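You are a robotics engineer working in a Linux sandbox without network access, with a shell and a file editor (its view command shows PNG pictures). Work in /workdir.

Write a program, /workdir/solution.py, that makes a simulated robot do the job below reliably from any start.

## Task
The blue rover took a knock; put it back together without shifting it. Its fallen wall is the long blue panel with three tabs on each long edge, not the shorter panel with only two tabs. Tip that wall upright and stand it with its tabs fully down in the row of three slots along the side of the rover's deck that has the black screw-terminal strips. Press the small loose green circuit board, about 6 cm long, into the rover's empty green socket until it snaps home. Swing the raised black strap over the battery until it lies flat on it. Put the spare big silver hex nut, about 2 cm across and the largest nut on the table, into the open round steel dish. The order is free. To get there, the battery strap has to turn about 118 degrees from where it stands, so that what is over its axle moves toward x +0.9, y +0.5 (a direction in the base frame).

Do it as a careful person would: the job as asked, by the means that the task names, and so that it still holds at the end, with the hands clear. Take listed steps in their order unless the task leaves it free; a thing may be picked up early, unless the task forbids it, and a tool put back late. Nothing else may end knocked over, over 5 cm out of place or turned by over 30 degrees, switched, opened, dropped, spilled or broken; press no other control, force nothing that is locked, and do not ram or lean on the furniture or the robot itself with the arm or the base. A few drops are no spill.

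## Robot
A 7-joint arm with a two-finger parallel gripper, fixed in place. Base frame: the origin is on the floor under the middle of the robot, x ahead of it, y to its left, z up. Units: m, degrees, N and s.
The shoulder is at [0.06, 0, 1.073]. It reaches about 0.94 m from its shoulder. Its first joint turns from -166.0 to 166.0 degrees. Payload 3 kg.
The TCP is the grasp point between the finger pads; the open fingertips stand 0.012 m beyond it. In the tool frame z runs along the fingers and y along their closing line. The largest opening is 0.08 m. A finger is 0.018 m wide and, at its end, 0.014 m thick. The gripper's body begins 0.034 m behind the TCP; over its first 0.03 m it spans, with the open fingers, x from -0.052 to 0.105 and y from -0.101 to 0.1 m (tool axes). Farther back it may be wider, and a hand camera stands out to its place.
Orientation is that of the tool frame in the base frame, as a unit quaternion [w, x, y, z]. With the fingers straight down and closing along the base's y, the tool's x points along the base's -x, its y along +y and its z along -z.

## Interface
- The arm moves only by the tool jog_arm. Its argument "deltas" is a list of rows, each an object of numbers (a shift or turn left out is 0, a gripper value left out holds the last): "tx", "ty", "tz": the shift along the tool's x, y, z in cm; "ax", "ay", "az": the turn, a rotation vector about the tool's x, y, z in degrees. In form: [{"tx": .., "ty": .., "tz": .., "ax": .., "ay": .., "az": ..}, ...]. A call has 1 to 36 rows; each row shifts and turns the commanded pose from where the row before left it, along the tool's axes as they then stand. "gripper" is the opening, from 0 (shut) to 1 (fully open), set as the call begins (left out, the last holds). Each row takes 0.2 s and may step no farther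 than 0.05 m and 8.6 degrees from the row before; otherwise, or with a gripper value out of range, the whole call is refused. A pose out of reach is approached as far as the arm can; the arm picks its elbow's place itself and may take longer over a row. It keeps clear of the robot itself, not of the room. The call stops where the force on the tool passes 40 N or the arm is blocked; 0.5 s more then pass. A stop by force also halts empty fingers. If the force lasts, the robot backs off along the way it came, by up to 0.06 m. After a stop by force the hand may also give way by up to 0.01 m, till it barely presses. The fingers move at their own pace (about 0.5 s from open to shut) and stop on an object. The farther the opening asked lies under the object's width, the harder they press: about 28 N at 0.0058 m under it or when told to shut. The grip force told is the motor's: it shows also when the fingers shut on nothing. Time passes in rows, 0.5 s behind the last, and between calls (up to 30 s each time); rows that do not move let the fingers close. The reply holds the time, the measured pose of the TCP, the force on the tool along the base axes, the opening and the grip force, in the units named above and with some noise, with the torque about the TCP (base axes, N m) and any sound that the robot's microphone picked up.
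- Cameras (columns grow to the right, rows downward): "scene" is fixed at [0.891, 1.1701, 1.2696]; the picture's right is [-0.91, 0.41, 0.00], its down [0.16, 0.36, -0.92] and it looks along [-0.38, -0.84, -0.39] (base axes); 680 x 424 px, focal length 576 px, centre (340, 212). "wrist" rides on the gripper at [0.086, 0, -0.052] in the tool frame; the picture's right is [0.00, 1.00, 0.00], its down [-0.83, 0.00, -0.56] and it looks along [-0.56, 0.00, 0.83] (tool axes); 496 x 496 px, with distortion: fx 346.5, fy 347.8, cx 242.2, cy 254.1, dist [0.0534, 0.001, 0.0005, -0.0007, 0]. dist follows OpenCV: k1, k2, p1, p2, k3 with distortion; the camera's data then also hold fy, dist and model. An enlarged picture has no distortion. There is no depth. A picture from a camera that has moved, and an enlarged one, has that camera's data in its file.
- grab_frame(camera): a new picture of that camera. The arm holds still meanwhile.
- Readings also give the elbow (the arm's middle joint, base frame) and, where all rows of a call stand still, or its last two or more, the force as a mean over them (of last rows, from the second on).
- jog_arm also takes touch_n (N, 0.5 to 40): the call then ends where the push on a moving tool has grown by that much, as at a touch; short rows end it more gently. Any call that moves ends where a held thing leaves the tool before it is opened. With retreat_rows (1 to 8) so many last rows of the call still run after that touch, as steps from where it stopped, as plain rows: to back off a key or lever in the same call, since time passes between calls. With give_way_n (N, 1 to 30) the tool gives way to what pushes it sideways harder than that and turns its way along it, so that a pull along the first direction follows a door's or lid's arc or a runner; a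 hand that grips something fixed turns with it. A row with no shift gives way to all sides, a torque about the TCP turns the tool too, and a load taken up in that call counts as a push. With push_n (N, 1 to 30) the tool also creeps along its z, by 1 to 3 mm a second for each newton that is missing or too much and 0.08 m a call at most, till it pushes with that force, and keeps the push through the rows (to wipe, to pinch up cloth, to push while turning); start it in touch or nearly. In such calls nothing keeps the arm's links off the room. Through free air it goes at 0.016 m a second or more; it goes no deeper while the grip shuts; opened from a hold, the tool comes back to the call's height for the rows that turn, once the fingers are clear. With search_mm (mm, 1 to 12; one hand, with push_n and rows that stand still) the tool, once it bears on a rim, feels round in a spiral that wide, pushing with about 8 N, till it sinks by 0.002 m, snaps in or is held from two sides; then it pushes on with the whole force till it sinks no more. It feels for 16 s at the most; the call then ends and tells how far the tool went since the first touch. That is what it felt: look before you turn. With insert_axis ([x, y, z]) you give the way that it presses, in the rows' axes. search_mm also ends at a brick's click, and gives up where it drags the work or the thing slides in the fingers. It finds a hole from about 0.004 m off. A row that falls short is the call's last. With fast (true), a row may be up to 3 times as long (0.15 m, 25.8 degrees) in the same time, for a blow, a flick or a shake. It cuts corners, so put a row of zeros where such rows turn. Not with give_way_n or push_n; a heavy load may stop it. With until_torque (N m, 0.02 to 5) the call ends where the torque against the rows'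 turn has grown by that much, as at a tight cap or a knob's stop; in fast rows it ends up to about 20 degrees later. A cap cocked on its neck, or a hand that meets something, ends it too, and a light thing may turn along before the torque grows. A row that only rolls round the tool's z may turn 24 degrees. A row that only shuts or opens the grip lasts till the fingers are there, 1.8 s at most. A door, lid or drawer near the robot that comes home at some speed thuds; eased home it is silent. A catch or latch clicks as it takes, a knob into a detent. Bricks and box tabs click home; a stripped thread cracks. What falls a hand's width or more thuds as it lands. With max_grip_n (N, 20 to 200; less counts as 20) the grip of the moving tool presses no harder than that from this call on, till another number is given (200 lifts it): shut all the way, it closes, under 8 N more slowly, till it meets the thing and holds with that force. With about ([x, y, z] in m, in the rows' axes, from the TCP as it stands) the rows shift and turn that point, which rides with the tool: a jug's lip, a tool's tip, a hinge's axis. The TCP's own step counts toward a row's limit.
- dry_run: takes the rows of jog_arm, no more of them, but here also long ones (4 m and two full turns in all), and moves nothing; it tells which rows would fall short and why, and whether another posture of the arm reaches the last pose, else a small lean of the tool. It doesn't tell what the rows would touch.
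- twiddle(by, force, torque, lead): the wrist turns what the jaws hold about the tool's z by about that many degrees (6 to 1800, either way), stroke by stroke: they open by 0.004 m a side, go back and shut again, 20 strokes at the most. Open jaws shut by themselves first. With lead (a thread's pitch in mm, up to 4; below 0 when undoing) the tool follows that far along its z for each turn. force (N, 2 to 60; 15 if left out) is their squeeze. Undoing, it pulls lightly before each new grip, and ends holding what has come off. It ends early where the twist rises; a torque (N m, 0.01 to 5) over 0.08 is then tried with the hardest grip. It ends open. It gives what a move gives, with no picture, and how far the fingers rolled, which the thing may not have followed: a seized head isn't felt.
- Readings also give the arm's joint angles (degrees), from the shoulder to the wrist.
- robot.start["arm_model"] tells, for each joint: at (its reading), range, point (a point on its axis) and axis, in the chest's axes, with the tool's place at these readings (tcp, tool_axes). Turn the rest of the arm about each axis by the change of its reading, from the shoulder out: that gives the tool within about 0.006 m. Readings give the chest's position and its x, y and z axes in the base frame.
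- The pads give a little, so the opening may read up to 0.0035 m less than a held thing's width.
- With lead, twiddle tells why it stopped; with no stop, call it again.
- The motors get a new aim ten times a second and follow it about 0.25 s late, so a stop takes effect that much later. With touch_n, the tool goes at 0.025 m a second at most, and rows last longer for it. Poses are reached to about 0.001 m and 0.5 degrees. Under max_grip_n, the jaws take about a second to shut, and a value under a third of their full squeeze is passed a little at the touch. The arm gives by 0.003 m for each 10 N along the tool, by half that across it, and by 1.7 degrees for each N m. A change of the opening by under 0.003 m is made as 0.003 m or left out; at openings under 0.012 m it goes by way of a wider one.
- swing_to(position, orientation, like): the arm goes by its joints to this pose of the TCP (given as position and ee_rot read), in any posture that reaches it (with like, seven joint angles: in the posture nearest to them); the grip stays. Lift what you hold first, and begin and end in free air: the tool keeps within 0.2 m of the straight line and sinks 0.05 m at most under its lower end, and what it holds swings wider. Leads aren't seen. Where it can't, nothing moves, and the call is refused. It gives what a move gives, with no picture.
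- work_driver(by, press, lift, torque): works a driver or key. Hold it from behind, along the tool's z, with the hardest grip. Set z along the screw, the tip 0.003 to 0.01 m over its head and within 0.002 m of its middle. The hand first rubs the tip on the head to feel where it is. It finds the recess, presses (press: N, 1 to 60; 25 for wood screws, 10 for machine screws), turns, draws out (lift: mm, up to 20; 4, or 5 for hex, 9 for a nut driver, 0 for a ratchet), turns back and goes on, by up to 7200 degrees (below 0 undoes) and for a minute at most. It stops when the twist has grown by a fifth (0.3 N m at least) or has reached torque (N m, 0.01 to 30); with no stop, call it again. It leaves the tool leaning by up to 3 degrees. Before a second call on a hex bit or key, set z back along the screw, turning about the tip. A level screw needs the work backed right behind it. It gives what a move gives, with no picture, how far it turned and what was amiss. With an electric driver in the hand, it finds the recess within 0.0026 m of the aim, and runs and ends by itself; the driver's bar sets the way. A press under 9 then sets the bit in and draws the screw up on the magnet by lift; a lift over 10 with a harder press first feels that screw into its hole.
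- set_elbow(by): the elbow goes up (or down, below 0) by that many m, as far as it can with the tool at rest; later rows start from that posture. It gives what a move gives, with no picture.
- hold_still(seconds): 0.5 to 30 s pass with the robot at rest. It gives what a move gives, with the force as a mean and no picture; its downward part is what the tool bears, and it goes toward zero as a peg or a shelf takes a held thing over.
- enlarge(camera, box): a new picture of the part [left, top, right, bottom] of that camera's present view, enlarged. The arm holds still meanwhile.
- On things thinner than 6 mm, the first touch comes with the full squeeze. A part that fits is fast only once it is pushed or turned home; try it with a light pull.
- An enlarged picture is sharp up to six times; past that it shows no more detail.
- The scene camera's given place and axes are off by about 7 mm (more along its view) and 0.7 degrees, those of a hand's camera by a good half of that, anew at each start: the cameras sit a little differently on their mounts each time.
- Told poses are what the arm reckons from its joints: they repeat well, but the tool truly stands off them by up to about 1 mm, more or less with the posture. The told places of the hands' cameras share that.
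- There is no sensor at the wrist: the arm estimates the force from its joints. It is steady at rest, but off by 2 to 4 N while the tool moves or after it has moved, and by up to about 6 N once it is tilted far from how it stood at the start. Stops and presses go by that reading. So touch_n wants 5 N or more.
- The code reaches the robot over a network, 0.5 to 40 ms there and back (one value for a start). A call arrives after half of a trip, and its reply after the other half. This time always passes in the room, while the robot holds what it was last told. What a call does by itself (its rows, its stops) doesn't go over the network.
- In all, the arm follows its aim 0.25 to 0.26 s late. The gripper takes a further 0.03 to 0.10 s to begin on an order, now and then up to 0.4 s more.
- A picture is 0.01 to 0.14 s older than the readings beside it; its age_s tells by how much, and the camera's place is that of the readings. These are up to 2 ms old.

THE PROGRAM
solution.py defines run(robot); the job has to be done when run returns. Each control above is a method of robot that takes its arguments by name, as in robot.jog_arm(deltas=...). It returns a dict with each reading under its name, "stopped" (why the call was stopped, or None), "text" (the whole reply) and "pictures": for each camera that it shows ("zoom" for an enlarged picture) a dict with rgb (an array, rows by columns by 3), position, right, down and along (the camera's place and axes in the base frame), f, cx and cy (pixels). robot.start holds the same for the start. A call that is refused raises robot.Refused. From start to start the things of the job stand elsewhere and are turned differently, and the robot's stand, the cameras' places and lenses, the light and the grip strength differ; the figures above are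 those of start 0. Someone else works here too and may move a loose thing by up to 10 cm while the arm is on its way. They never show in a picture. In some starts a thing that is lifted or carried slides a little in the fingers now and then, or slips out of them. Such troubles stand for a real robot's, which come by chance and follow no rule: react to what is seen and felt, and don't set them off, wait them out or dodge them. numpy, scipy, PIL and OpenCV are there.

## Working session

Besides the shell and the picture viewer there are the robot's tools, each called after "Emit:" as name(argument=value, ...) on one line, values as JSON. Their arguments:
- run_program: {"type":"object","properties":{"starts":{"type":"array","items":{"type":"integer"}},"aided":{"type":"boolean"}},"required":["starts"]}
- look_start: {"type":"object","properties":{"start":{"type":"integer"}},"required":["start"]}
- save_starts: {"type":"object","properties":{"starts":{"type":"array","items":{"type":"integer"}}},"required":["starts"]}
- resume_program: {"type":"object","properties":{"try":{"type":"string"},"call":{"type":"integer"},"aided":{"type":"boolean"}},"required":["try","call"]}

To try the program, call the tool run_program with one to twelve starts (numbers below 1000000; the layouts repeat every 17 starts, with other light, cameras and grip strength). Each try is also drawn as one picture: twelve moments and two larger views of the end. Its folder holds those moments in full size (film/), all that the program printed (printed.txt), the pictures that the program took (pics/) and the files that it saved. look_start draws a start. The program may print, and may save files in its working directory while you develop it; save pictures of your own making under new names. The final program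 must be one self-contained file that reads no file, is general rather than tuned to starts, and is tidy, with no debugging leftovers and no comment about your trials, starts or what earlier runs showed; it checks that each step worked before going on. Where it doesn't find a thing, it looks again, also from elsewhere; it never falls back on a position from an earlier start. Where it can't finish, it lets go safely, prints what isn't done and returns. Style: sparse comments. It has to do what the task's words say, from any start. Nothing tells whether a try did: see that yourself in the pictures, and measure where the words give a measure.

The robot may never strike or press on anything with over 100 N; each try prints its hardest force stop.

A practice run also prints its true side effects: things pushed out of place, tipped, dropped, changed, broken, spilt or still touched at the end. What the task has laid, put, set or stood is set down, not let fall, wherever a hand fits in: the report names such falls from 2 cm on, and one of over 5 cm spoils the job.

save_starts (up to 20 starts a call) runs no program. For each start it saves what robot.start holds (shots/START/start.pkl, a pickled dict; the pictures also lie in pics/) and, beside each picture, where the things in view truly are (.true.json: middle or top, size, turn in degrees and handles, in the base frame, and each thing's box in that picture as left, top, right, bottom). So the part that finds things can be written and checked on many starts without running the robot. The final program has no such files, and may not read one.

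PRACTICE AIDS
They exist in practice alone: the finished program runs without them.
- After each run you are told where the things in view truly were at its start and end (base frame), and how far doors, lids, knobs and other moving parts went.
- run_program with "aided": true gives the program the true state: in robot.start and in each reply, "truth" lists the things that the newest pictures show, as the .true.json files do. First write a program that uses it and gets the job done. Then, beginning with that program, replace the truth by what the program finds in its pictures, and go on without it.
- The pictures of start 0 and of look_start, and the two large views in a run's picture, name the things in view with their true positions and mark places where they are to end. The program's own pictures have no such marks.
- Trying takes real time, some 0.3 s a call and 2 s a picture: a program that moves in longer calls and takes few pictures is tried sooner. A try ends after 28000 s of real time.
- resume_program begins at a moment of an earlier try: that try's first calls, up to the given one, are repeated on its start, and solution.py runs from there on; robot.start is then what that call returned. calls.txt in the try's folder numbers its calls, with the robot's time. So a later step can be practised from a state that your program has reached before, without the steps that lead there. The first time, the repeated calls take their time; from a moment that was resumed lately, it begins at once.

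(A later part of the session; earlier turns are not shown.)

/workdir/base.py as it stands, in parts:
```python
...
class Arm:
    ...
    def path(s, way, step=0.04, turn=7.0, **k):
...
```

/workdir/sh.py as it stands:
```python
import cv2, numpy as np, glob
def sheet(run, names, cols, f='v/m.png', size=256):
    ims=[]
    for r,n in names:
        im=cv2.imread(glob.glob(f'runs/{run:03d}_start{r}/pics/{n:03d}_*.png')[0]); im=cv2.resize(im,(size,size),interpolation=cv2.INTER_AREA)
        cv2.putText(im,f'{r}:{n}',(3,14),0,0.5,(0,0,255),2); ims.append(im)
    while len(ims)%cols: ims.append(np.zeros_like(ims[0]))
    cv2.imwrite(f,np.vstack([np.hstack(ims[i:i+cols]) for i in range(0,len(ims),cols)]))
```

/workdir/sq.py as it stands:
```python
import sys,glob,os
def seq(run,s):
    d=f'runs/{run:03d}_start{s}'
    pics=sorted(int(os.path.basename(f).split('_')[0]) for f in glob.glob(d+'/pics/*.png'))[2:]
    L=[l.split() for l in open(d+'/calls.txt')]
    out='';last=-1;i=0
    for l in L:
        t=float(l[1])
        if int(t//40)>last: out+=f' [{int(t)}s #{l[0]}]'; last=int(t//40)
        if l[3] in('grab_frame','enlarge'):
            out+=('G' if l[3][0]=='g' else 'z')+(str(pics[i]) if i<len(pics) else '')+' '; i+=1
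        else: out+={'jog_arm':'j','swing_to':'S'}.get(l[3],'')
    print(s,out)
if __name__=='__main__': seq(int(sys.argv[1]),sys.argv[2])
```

View /workdir/runs/067_start404/film.png

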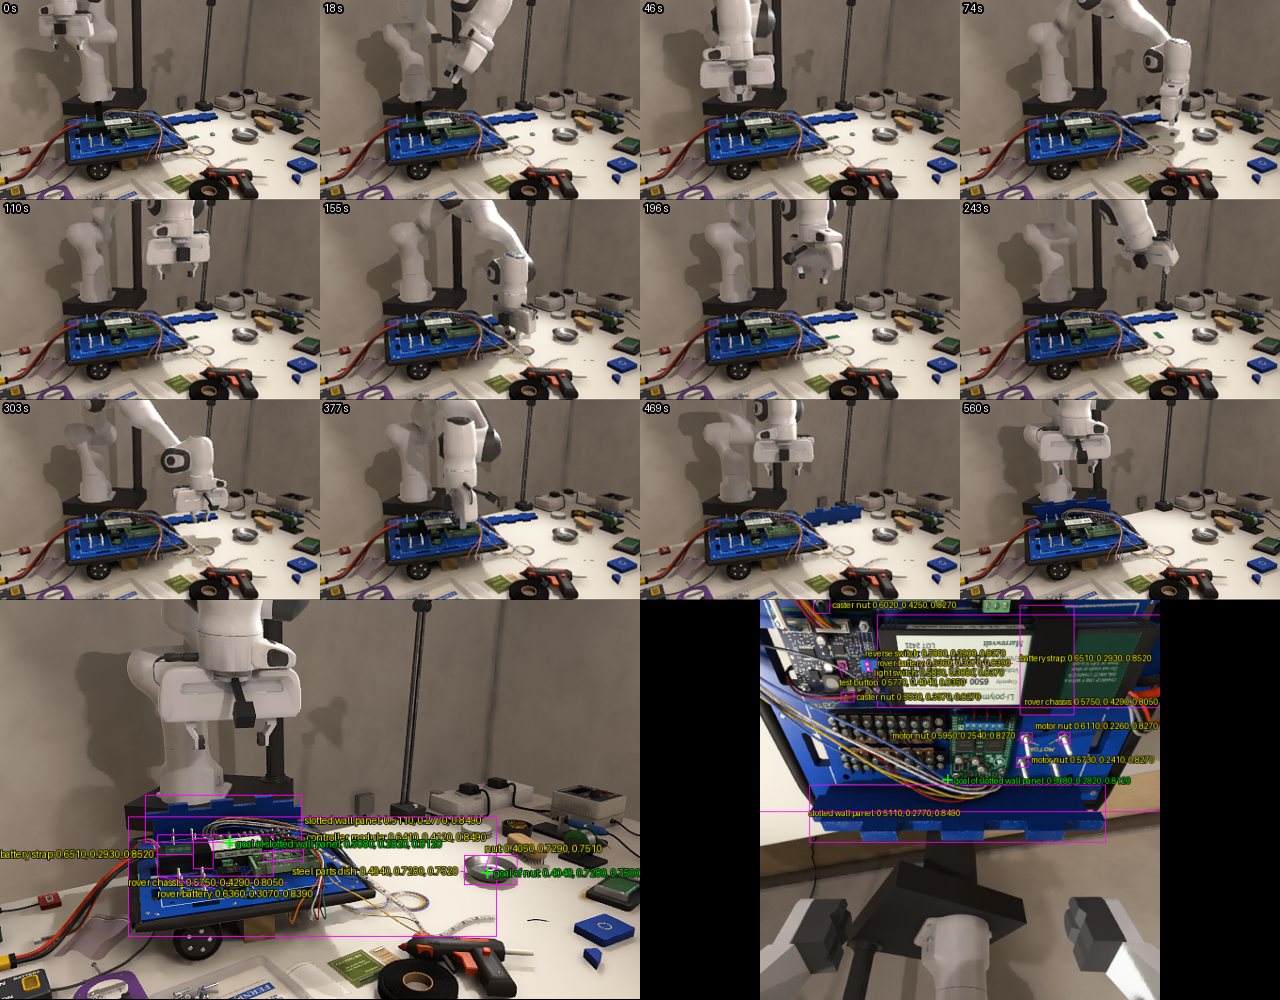

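```bash
cd /workdir && python3 -c "
from sh import sheet
sheet(67,[(404,n) for n in (115,116,123,136,137,141,222,235,236,253,254,259,341,354,355,373,374,378)],6,'v/m1.png')
sheet(67,[(409,n) for n in (103,109,122,123,128,129,133,142,157,158,162,163,176,191,192,196,210,225,226,230,244,250,269,270)],6,'v/m2.png')
sheet(67,[(410,n) for n in (188,201,209,213,214,218,229,233,237,241,246,252,259,264,265,268,271,274)],6,'v/m3.png')
sheet(67,[(401,n) for n in (58,59,64,71,72,77,83,90,99,111,117,130,131,135,140,149,156,171)]+[(407,n) for n in (56,64,71,77,83,90)],6,'v/m4.png')
"
```

```text
(no output)
```

View /workdir/v/m1.png

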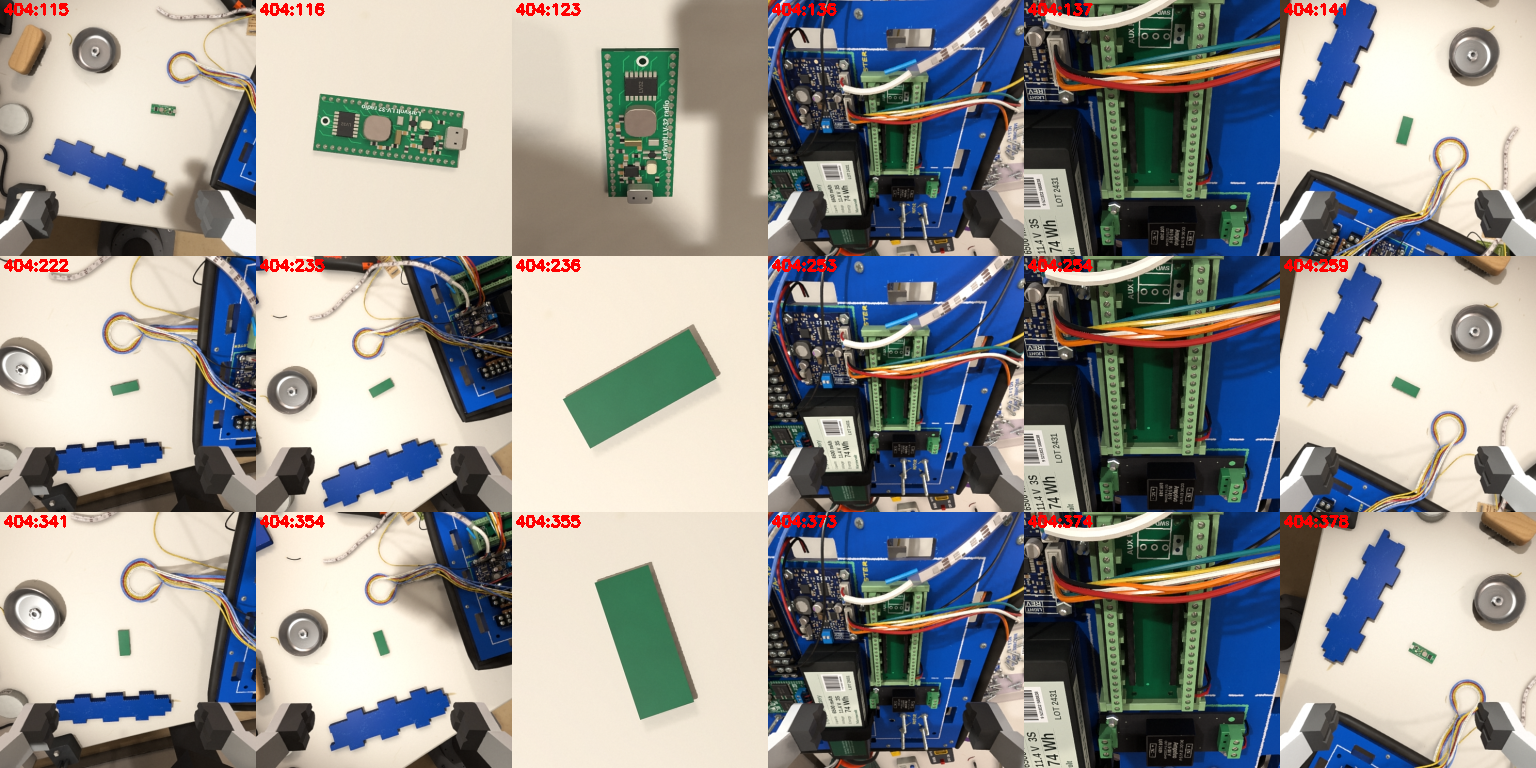

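View /workdir/v/m2.png

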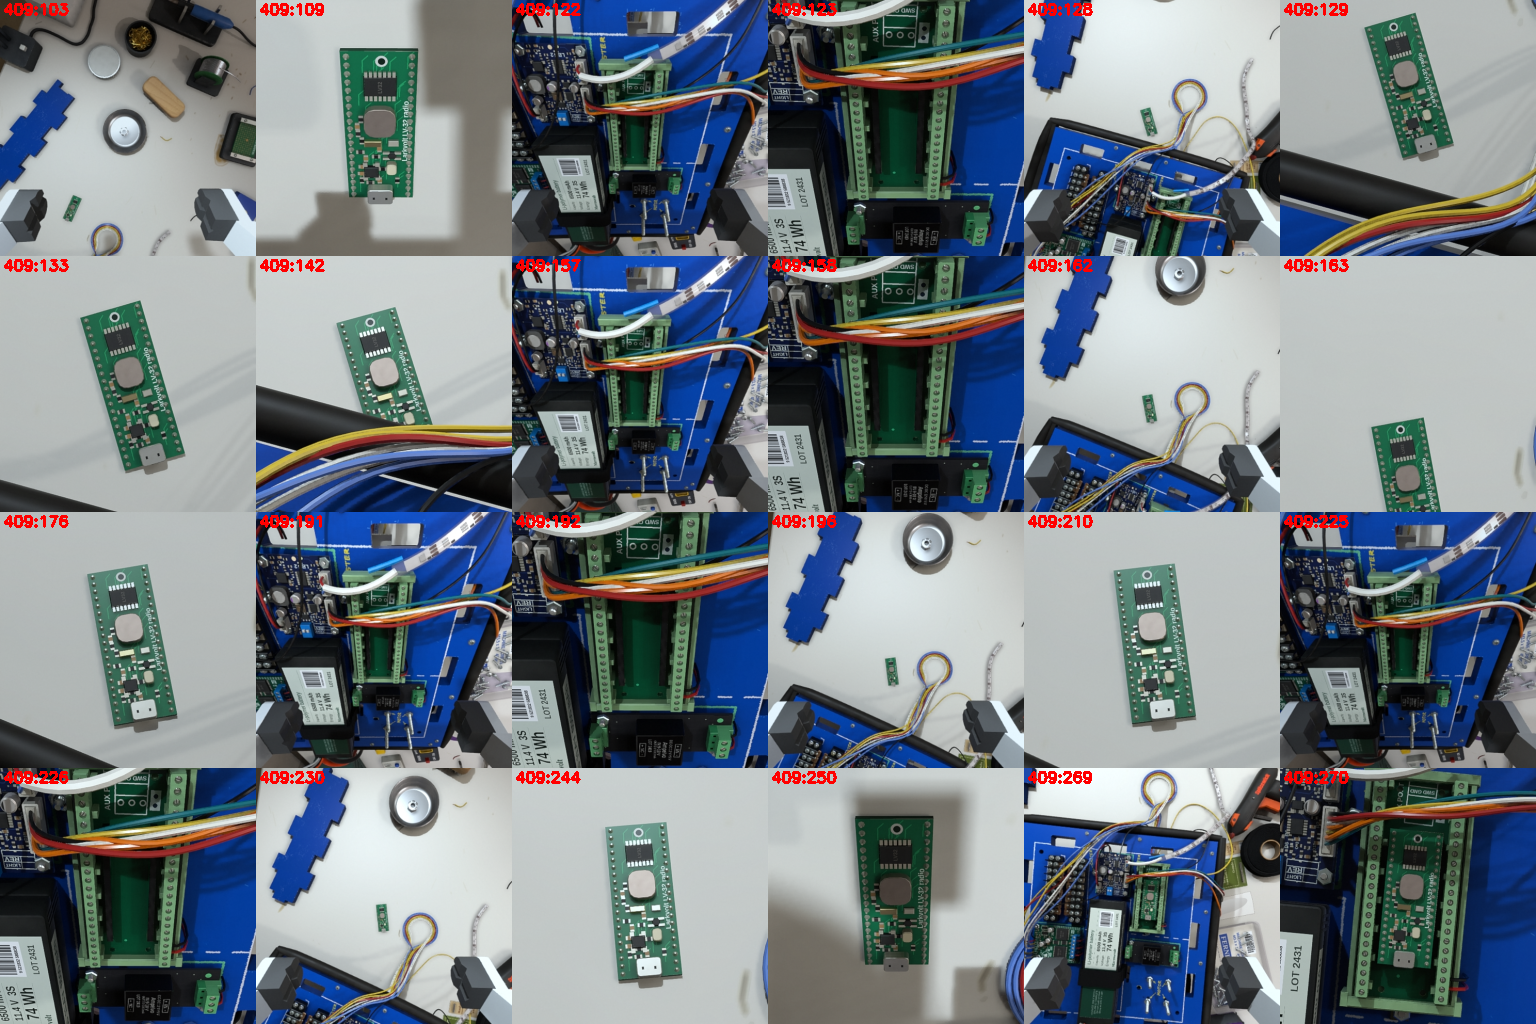

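View /workdir/v/m3.png

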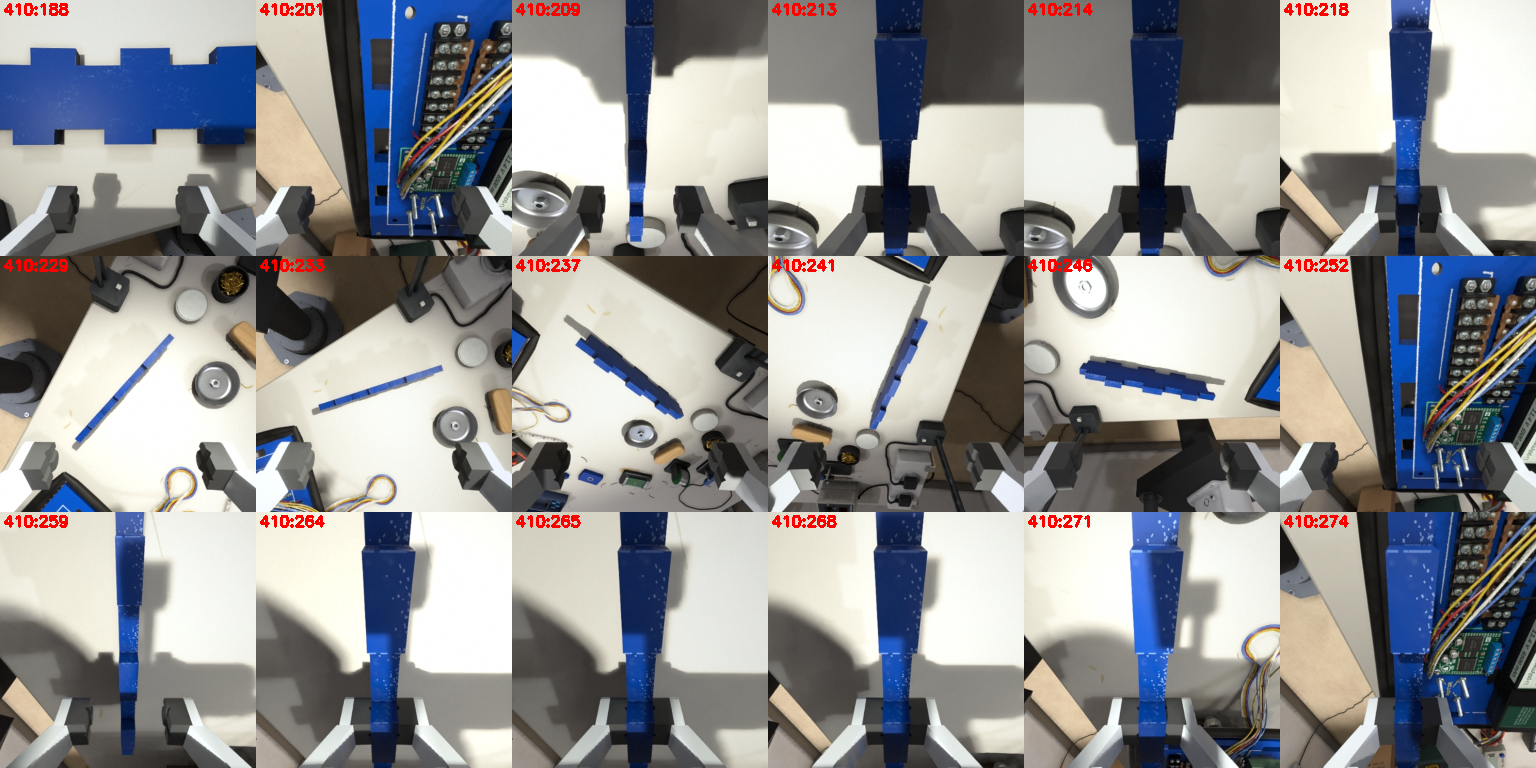

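View /workdir/v/m4.png

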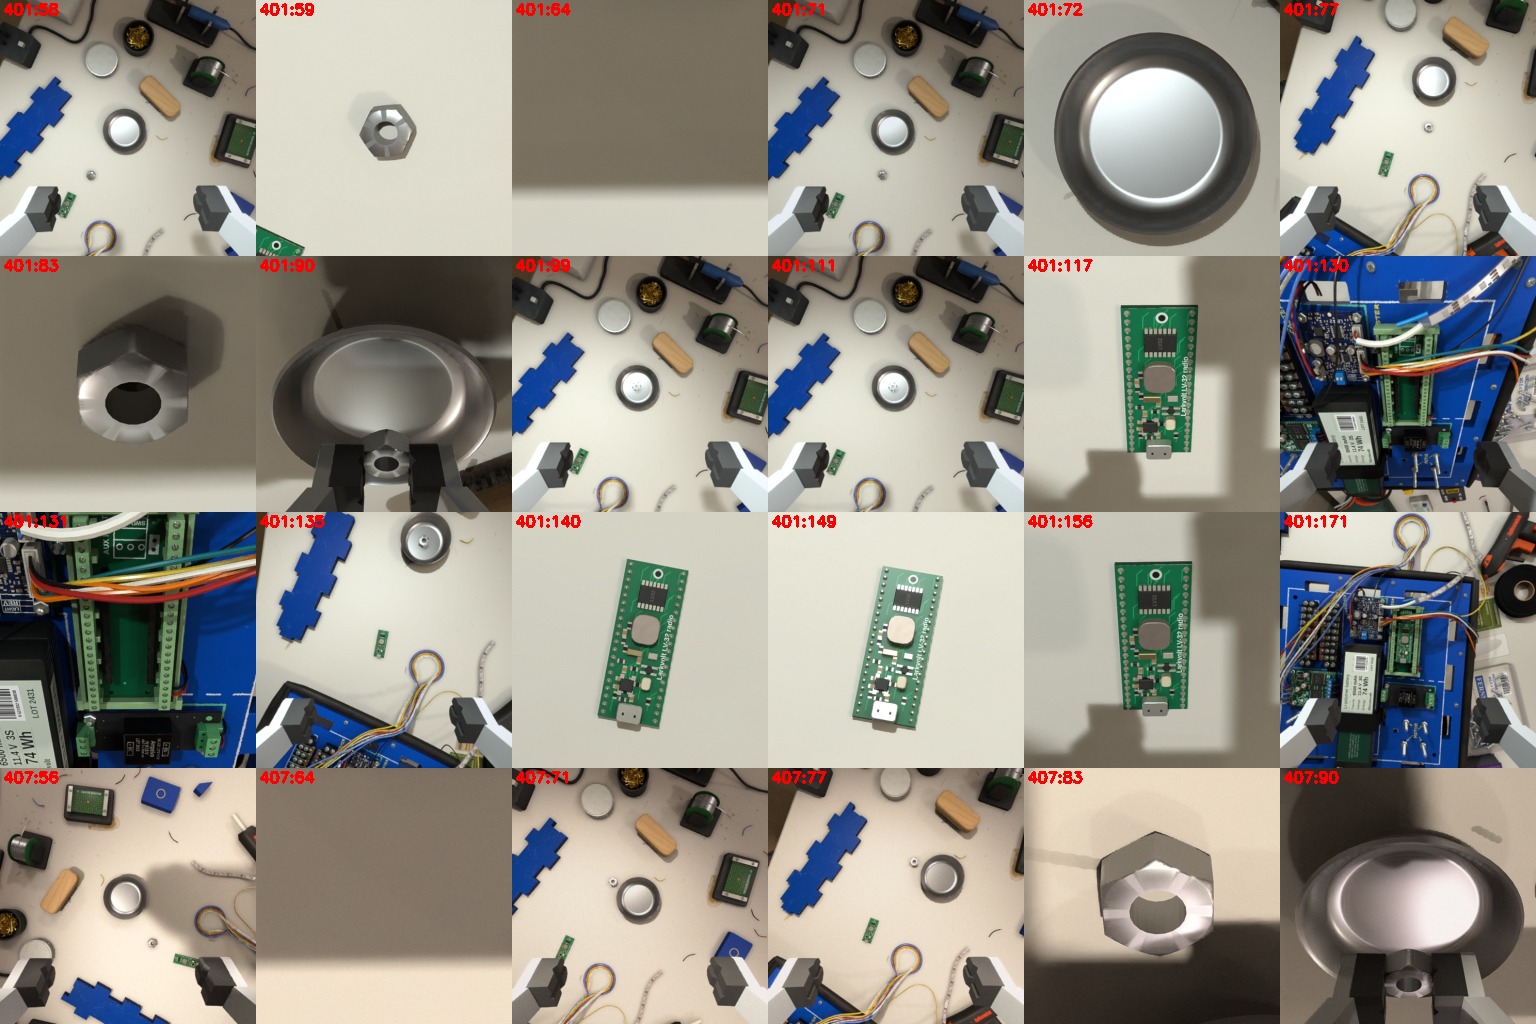

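```bash
cd /workdir && for s in 402 403 405 408 411; do python3 sq.py 067 $s; echo; done; python3 - <<'E'
import glob,os
from sh import sheet
# end views of the socket and wall for every try
import cv2, numpy as np
ims=[]
for s in range(400,412):
    f=sorted(glob.glob(f'runs/067_start{s}/film/*'))
    print(s,[os.path.basename(x) for x in f][-3:])
E
```

```text
402  [0s #1]G1 jjG7 jG11 jG16 jG21 jG25 jG30 jj [42s #30]jjjjjG45 jG50 z51 z52 jG56 z57 z58 jz64 j [80s #55]jjz71 jjjjG81 z82 z83 jG88 z89 jG93 z94 z95 z96 jz102  [121s #86]jjjjjjjjjjjjjjG129 z130 jz134 jz139 jz143  [163s #122]jjjjjjjjjG159 z160 jjG166 j [200s #143]jjjjjjjjG180 z181 z182 jG188 jjG192 G193  [246s #166]jG197 jG200 jG203 jjjjjjjj [280s #187]jjG221 jSG226 jG230 jG235 z236 z237 jG241 jG245 

403  [0s #1]G1 jjG7 jG11 jG16 jG21 jG25 jG30 jj [40s #30]jjjjjG44 jSG50 z51 z52 jG57 z58 z59 jz64 jj [82s #58]jz71 jjjjG80 z81 z82 jG87 z88 jG92 z93 z94 z95 jG100 z101 z102 z103 jG107 z108 jz114  [126s #99]jjjjjjjjjjjjG136 z137 jz142 jz146 jz151  [162s #131]jjjjjjjjG165 z166 jG170 z171 jG175 z176 jjG182  [202s #159]jjjjjjjjG195 z196 z197 jG203 jj [240s #179]G207 G208 jG212 jG215 jG218 jjjjjjjjjjjjjj [281s #211]jjjjG248 jSG253 jG257 jG262 z263 z264 jG268 jG272 

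405  [0s #1]G1 jjG7 jG11 jG16 jG21 jG25 jG30 jj [40s #30]jjjjjG45 jSG51 z52 z53 jG58 z59 z60 jz65 jj [83s #58]jz73 jjjjG82 z83 z84 jG89 z90 jG94 z95 z96 z97 jG102 z103 z104 z105 jG109 z110 jz116  [127s #99]jjjjjjjjjjjG136 z137 jz142 jz146 jz150  [162s #129]jjjjjjjjG164 z165 jG169 z170 jG175 z176 jjG182  [201s #157]jjjjjjjjjG196 z197 z198 jG204 j [240s #177]jG208 G209 jG213 jG216 jG219 jjjjjjjjjjj [280s #207]jjjSG246 jG250 jG254 jG258 z259 z260 jG265 jG269 

408  [0s #1]G1 jjG7 jG11 jG16 jG21 jG25 jSG31 jj [43s #31]jjjjjG46 jSG52 z53 z54 jjG60 z61  [82s #53]jz66 jjjz74 jjjjG83 z84 z85 jG89 z90 j [120s #78]G95 z96 jz102 jjjjjjjjjjG120 z121 jz125 jz130  [162s #111]jz134 jjjjjjjjG148 z149 jG153 z154 jG159 z160 jjG166  [206s #142]jjjjjjjjG179 z180 z181 jG187  [243s #160]jjG191 G192 jG196 jG199 jG202 jjjjjjjj [281s #188]jjjjjG226 jG231 jG235 jjG241 z242 z243  [321s #212]jjG248 jG252 

411  [0s #1]G1 jjG7 jG11 jG16 jG21 jG25 jG30 jj [41s #30]jjjjjG44 jSG50 z51 z52 jjG58 z59 jz64  [86s #55]jjjz72 jjjjG81 z82 z83 jG87 z88 jG93 z94 jz100  [127s #85]jjjjjjjjjjjjjjjG128 z129 jz133  [160s #115]jz138 jz142 jjjjjjjjjjjG162 z163 jG168 z169 jG173 z174  [202s #152]jjG180 jjjjjjjjG193 z194 z195  [242s #171]jG201 jjG205 G206 jG210 jG213 jG216 jjjjjjjj [280s #198]jjjjjjjjjjjjjjjjjjjG251 jG255 jSG260  [324s #230]jjG266 z267 z268 jjG273 jG277 

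400 ['09_235s.png', '10_280s.png', '11_327s.png']
401 ['09_246s.png', '10_300s.png', '11_357s.png']
402 ['09_217s.png', '10_260s.png', '11_305s.png']
403 ['09_231s.png', '10_276s.png', '11_314s.png']
404 ['09_377s.png', '10_469s.png', '11_560s.png']
405 ['09_220s.png', '10_277s.png', '11_311s.png']
406 ['09_254s.png', '10_316s.png', '11_354s.png']
407 ['09_255s.png', '10_305s.png', '11_345s.png']
408 ['09_236s.png', '10_281s.png', '11_326s.png']
409 ['09_314s.png', '10_397s.png', '11_467s.png']
410 ['09_266s.png', '10_316s.png', '11_385s.png']
411 ['09_242s.png', '10_288s.png', '11_340s.png']
```

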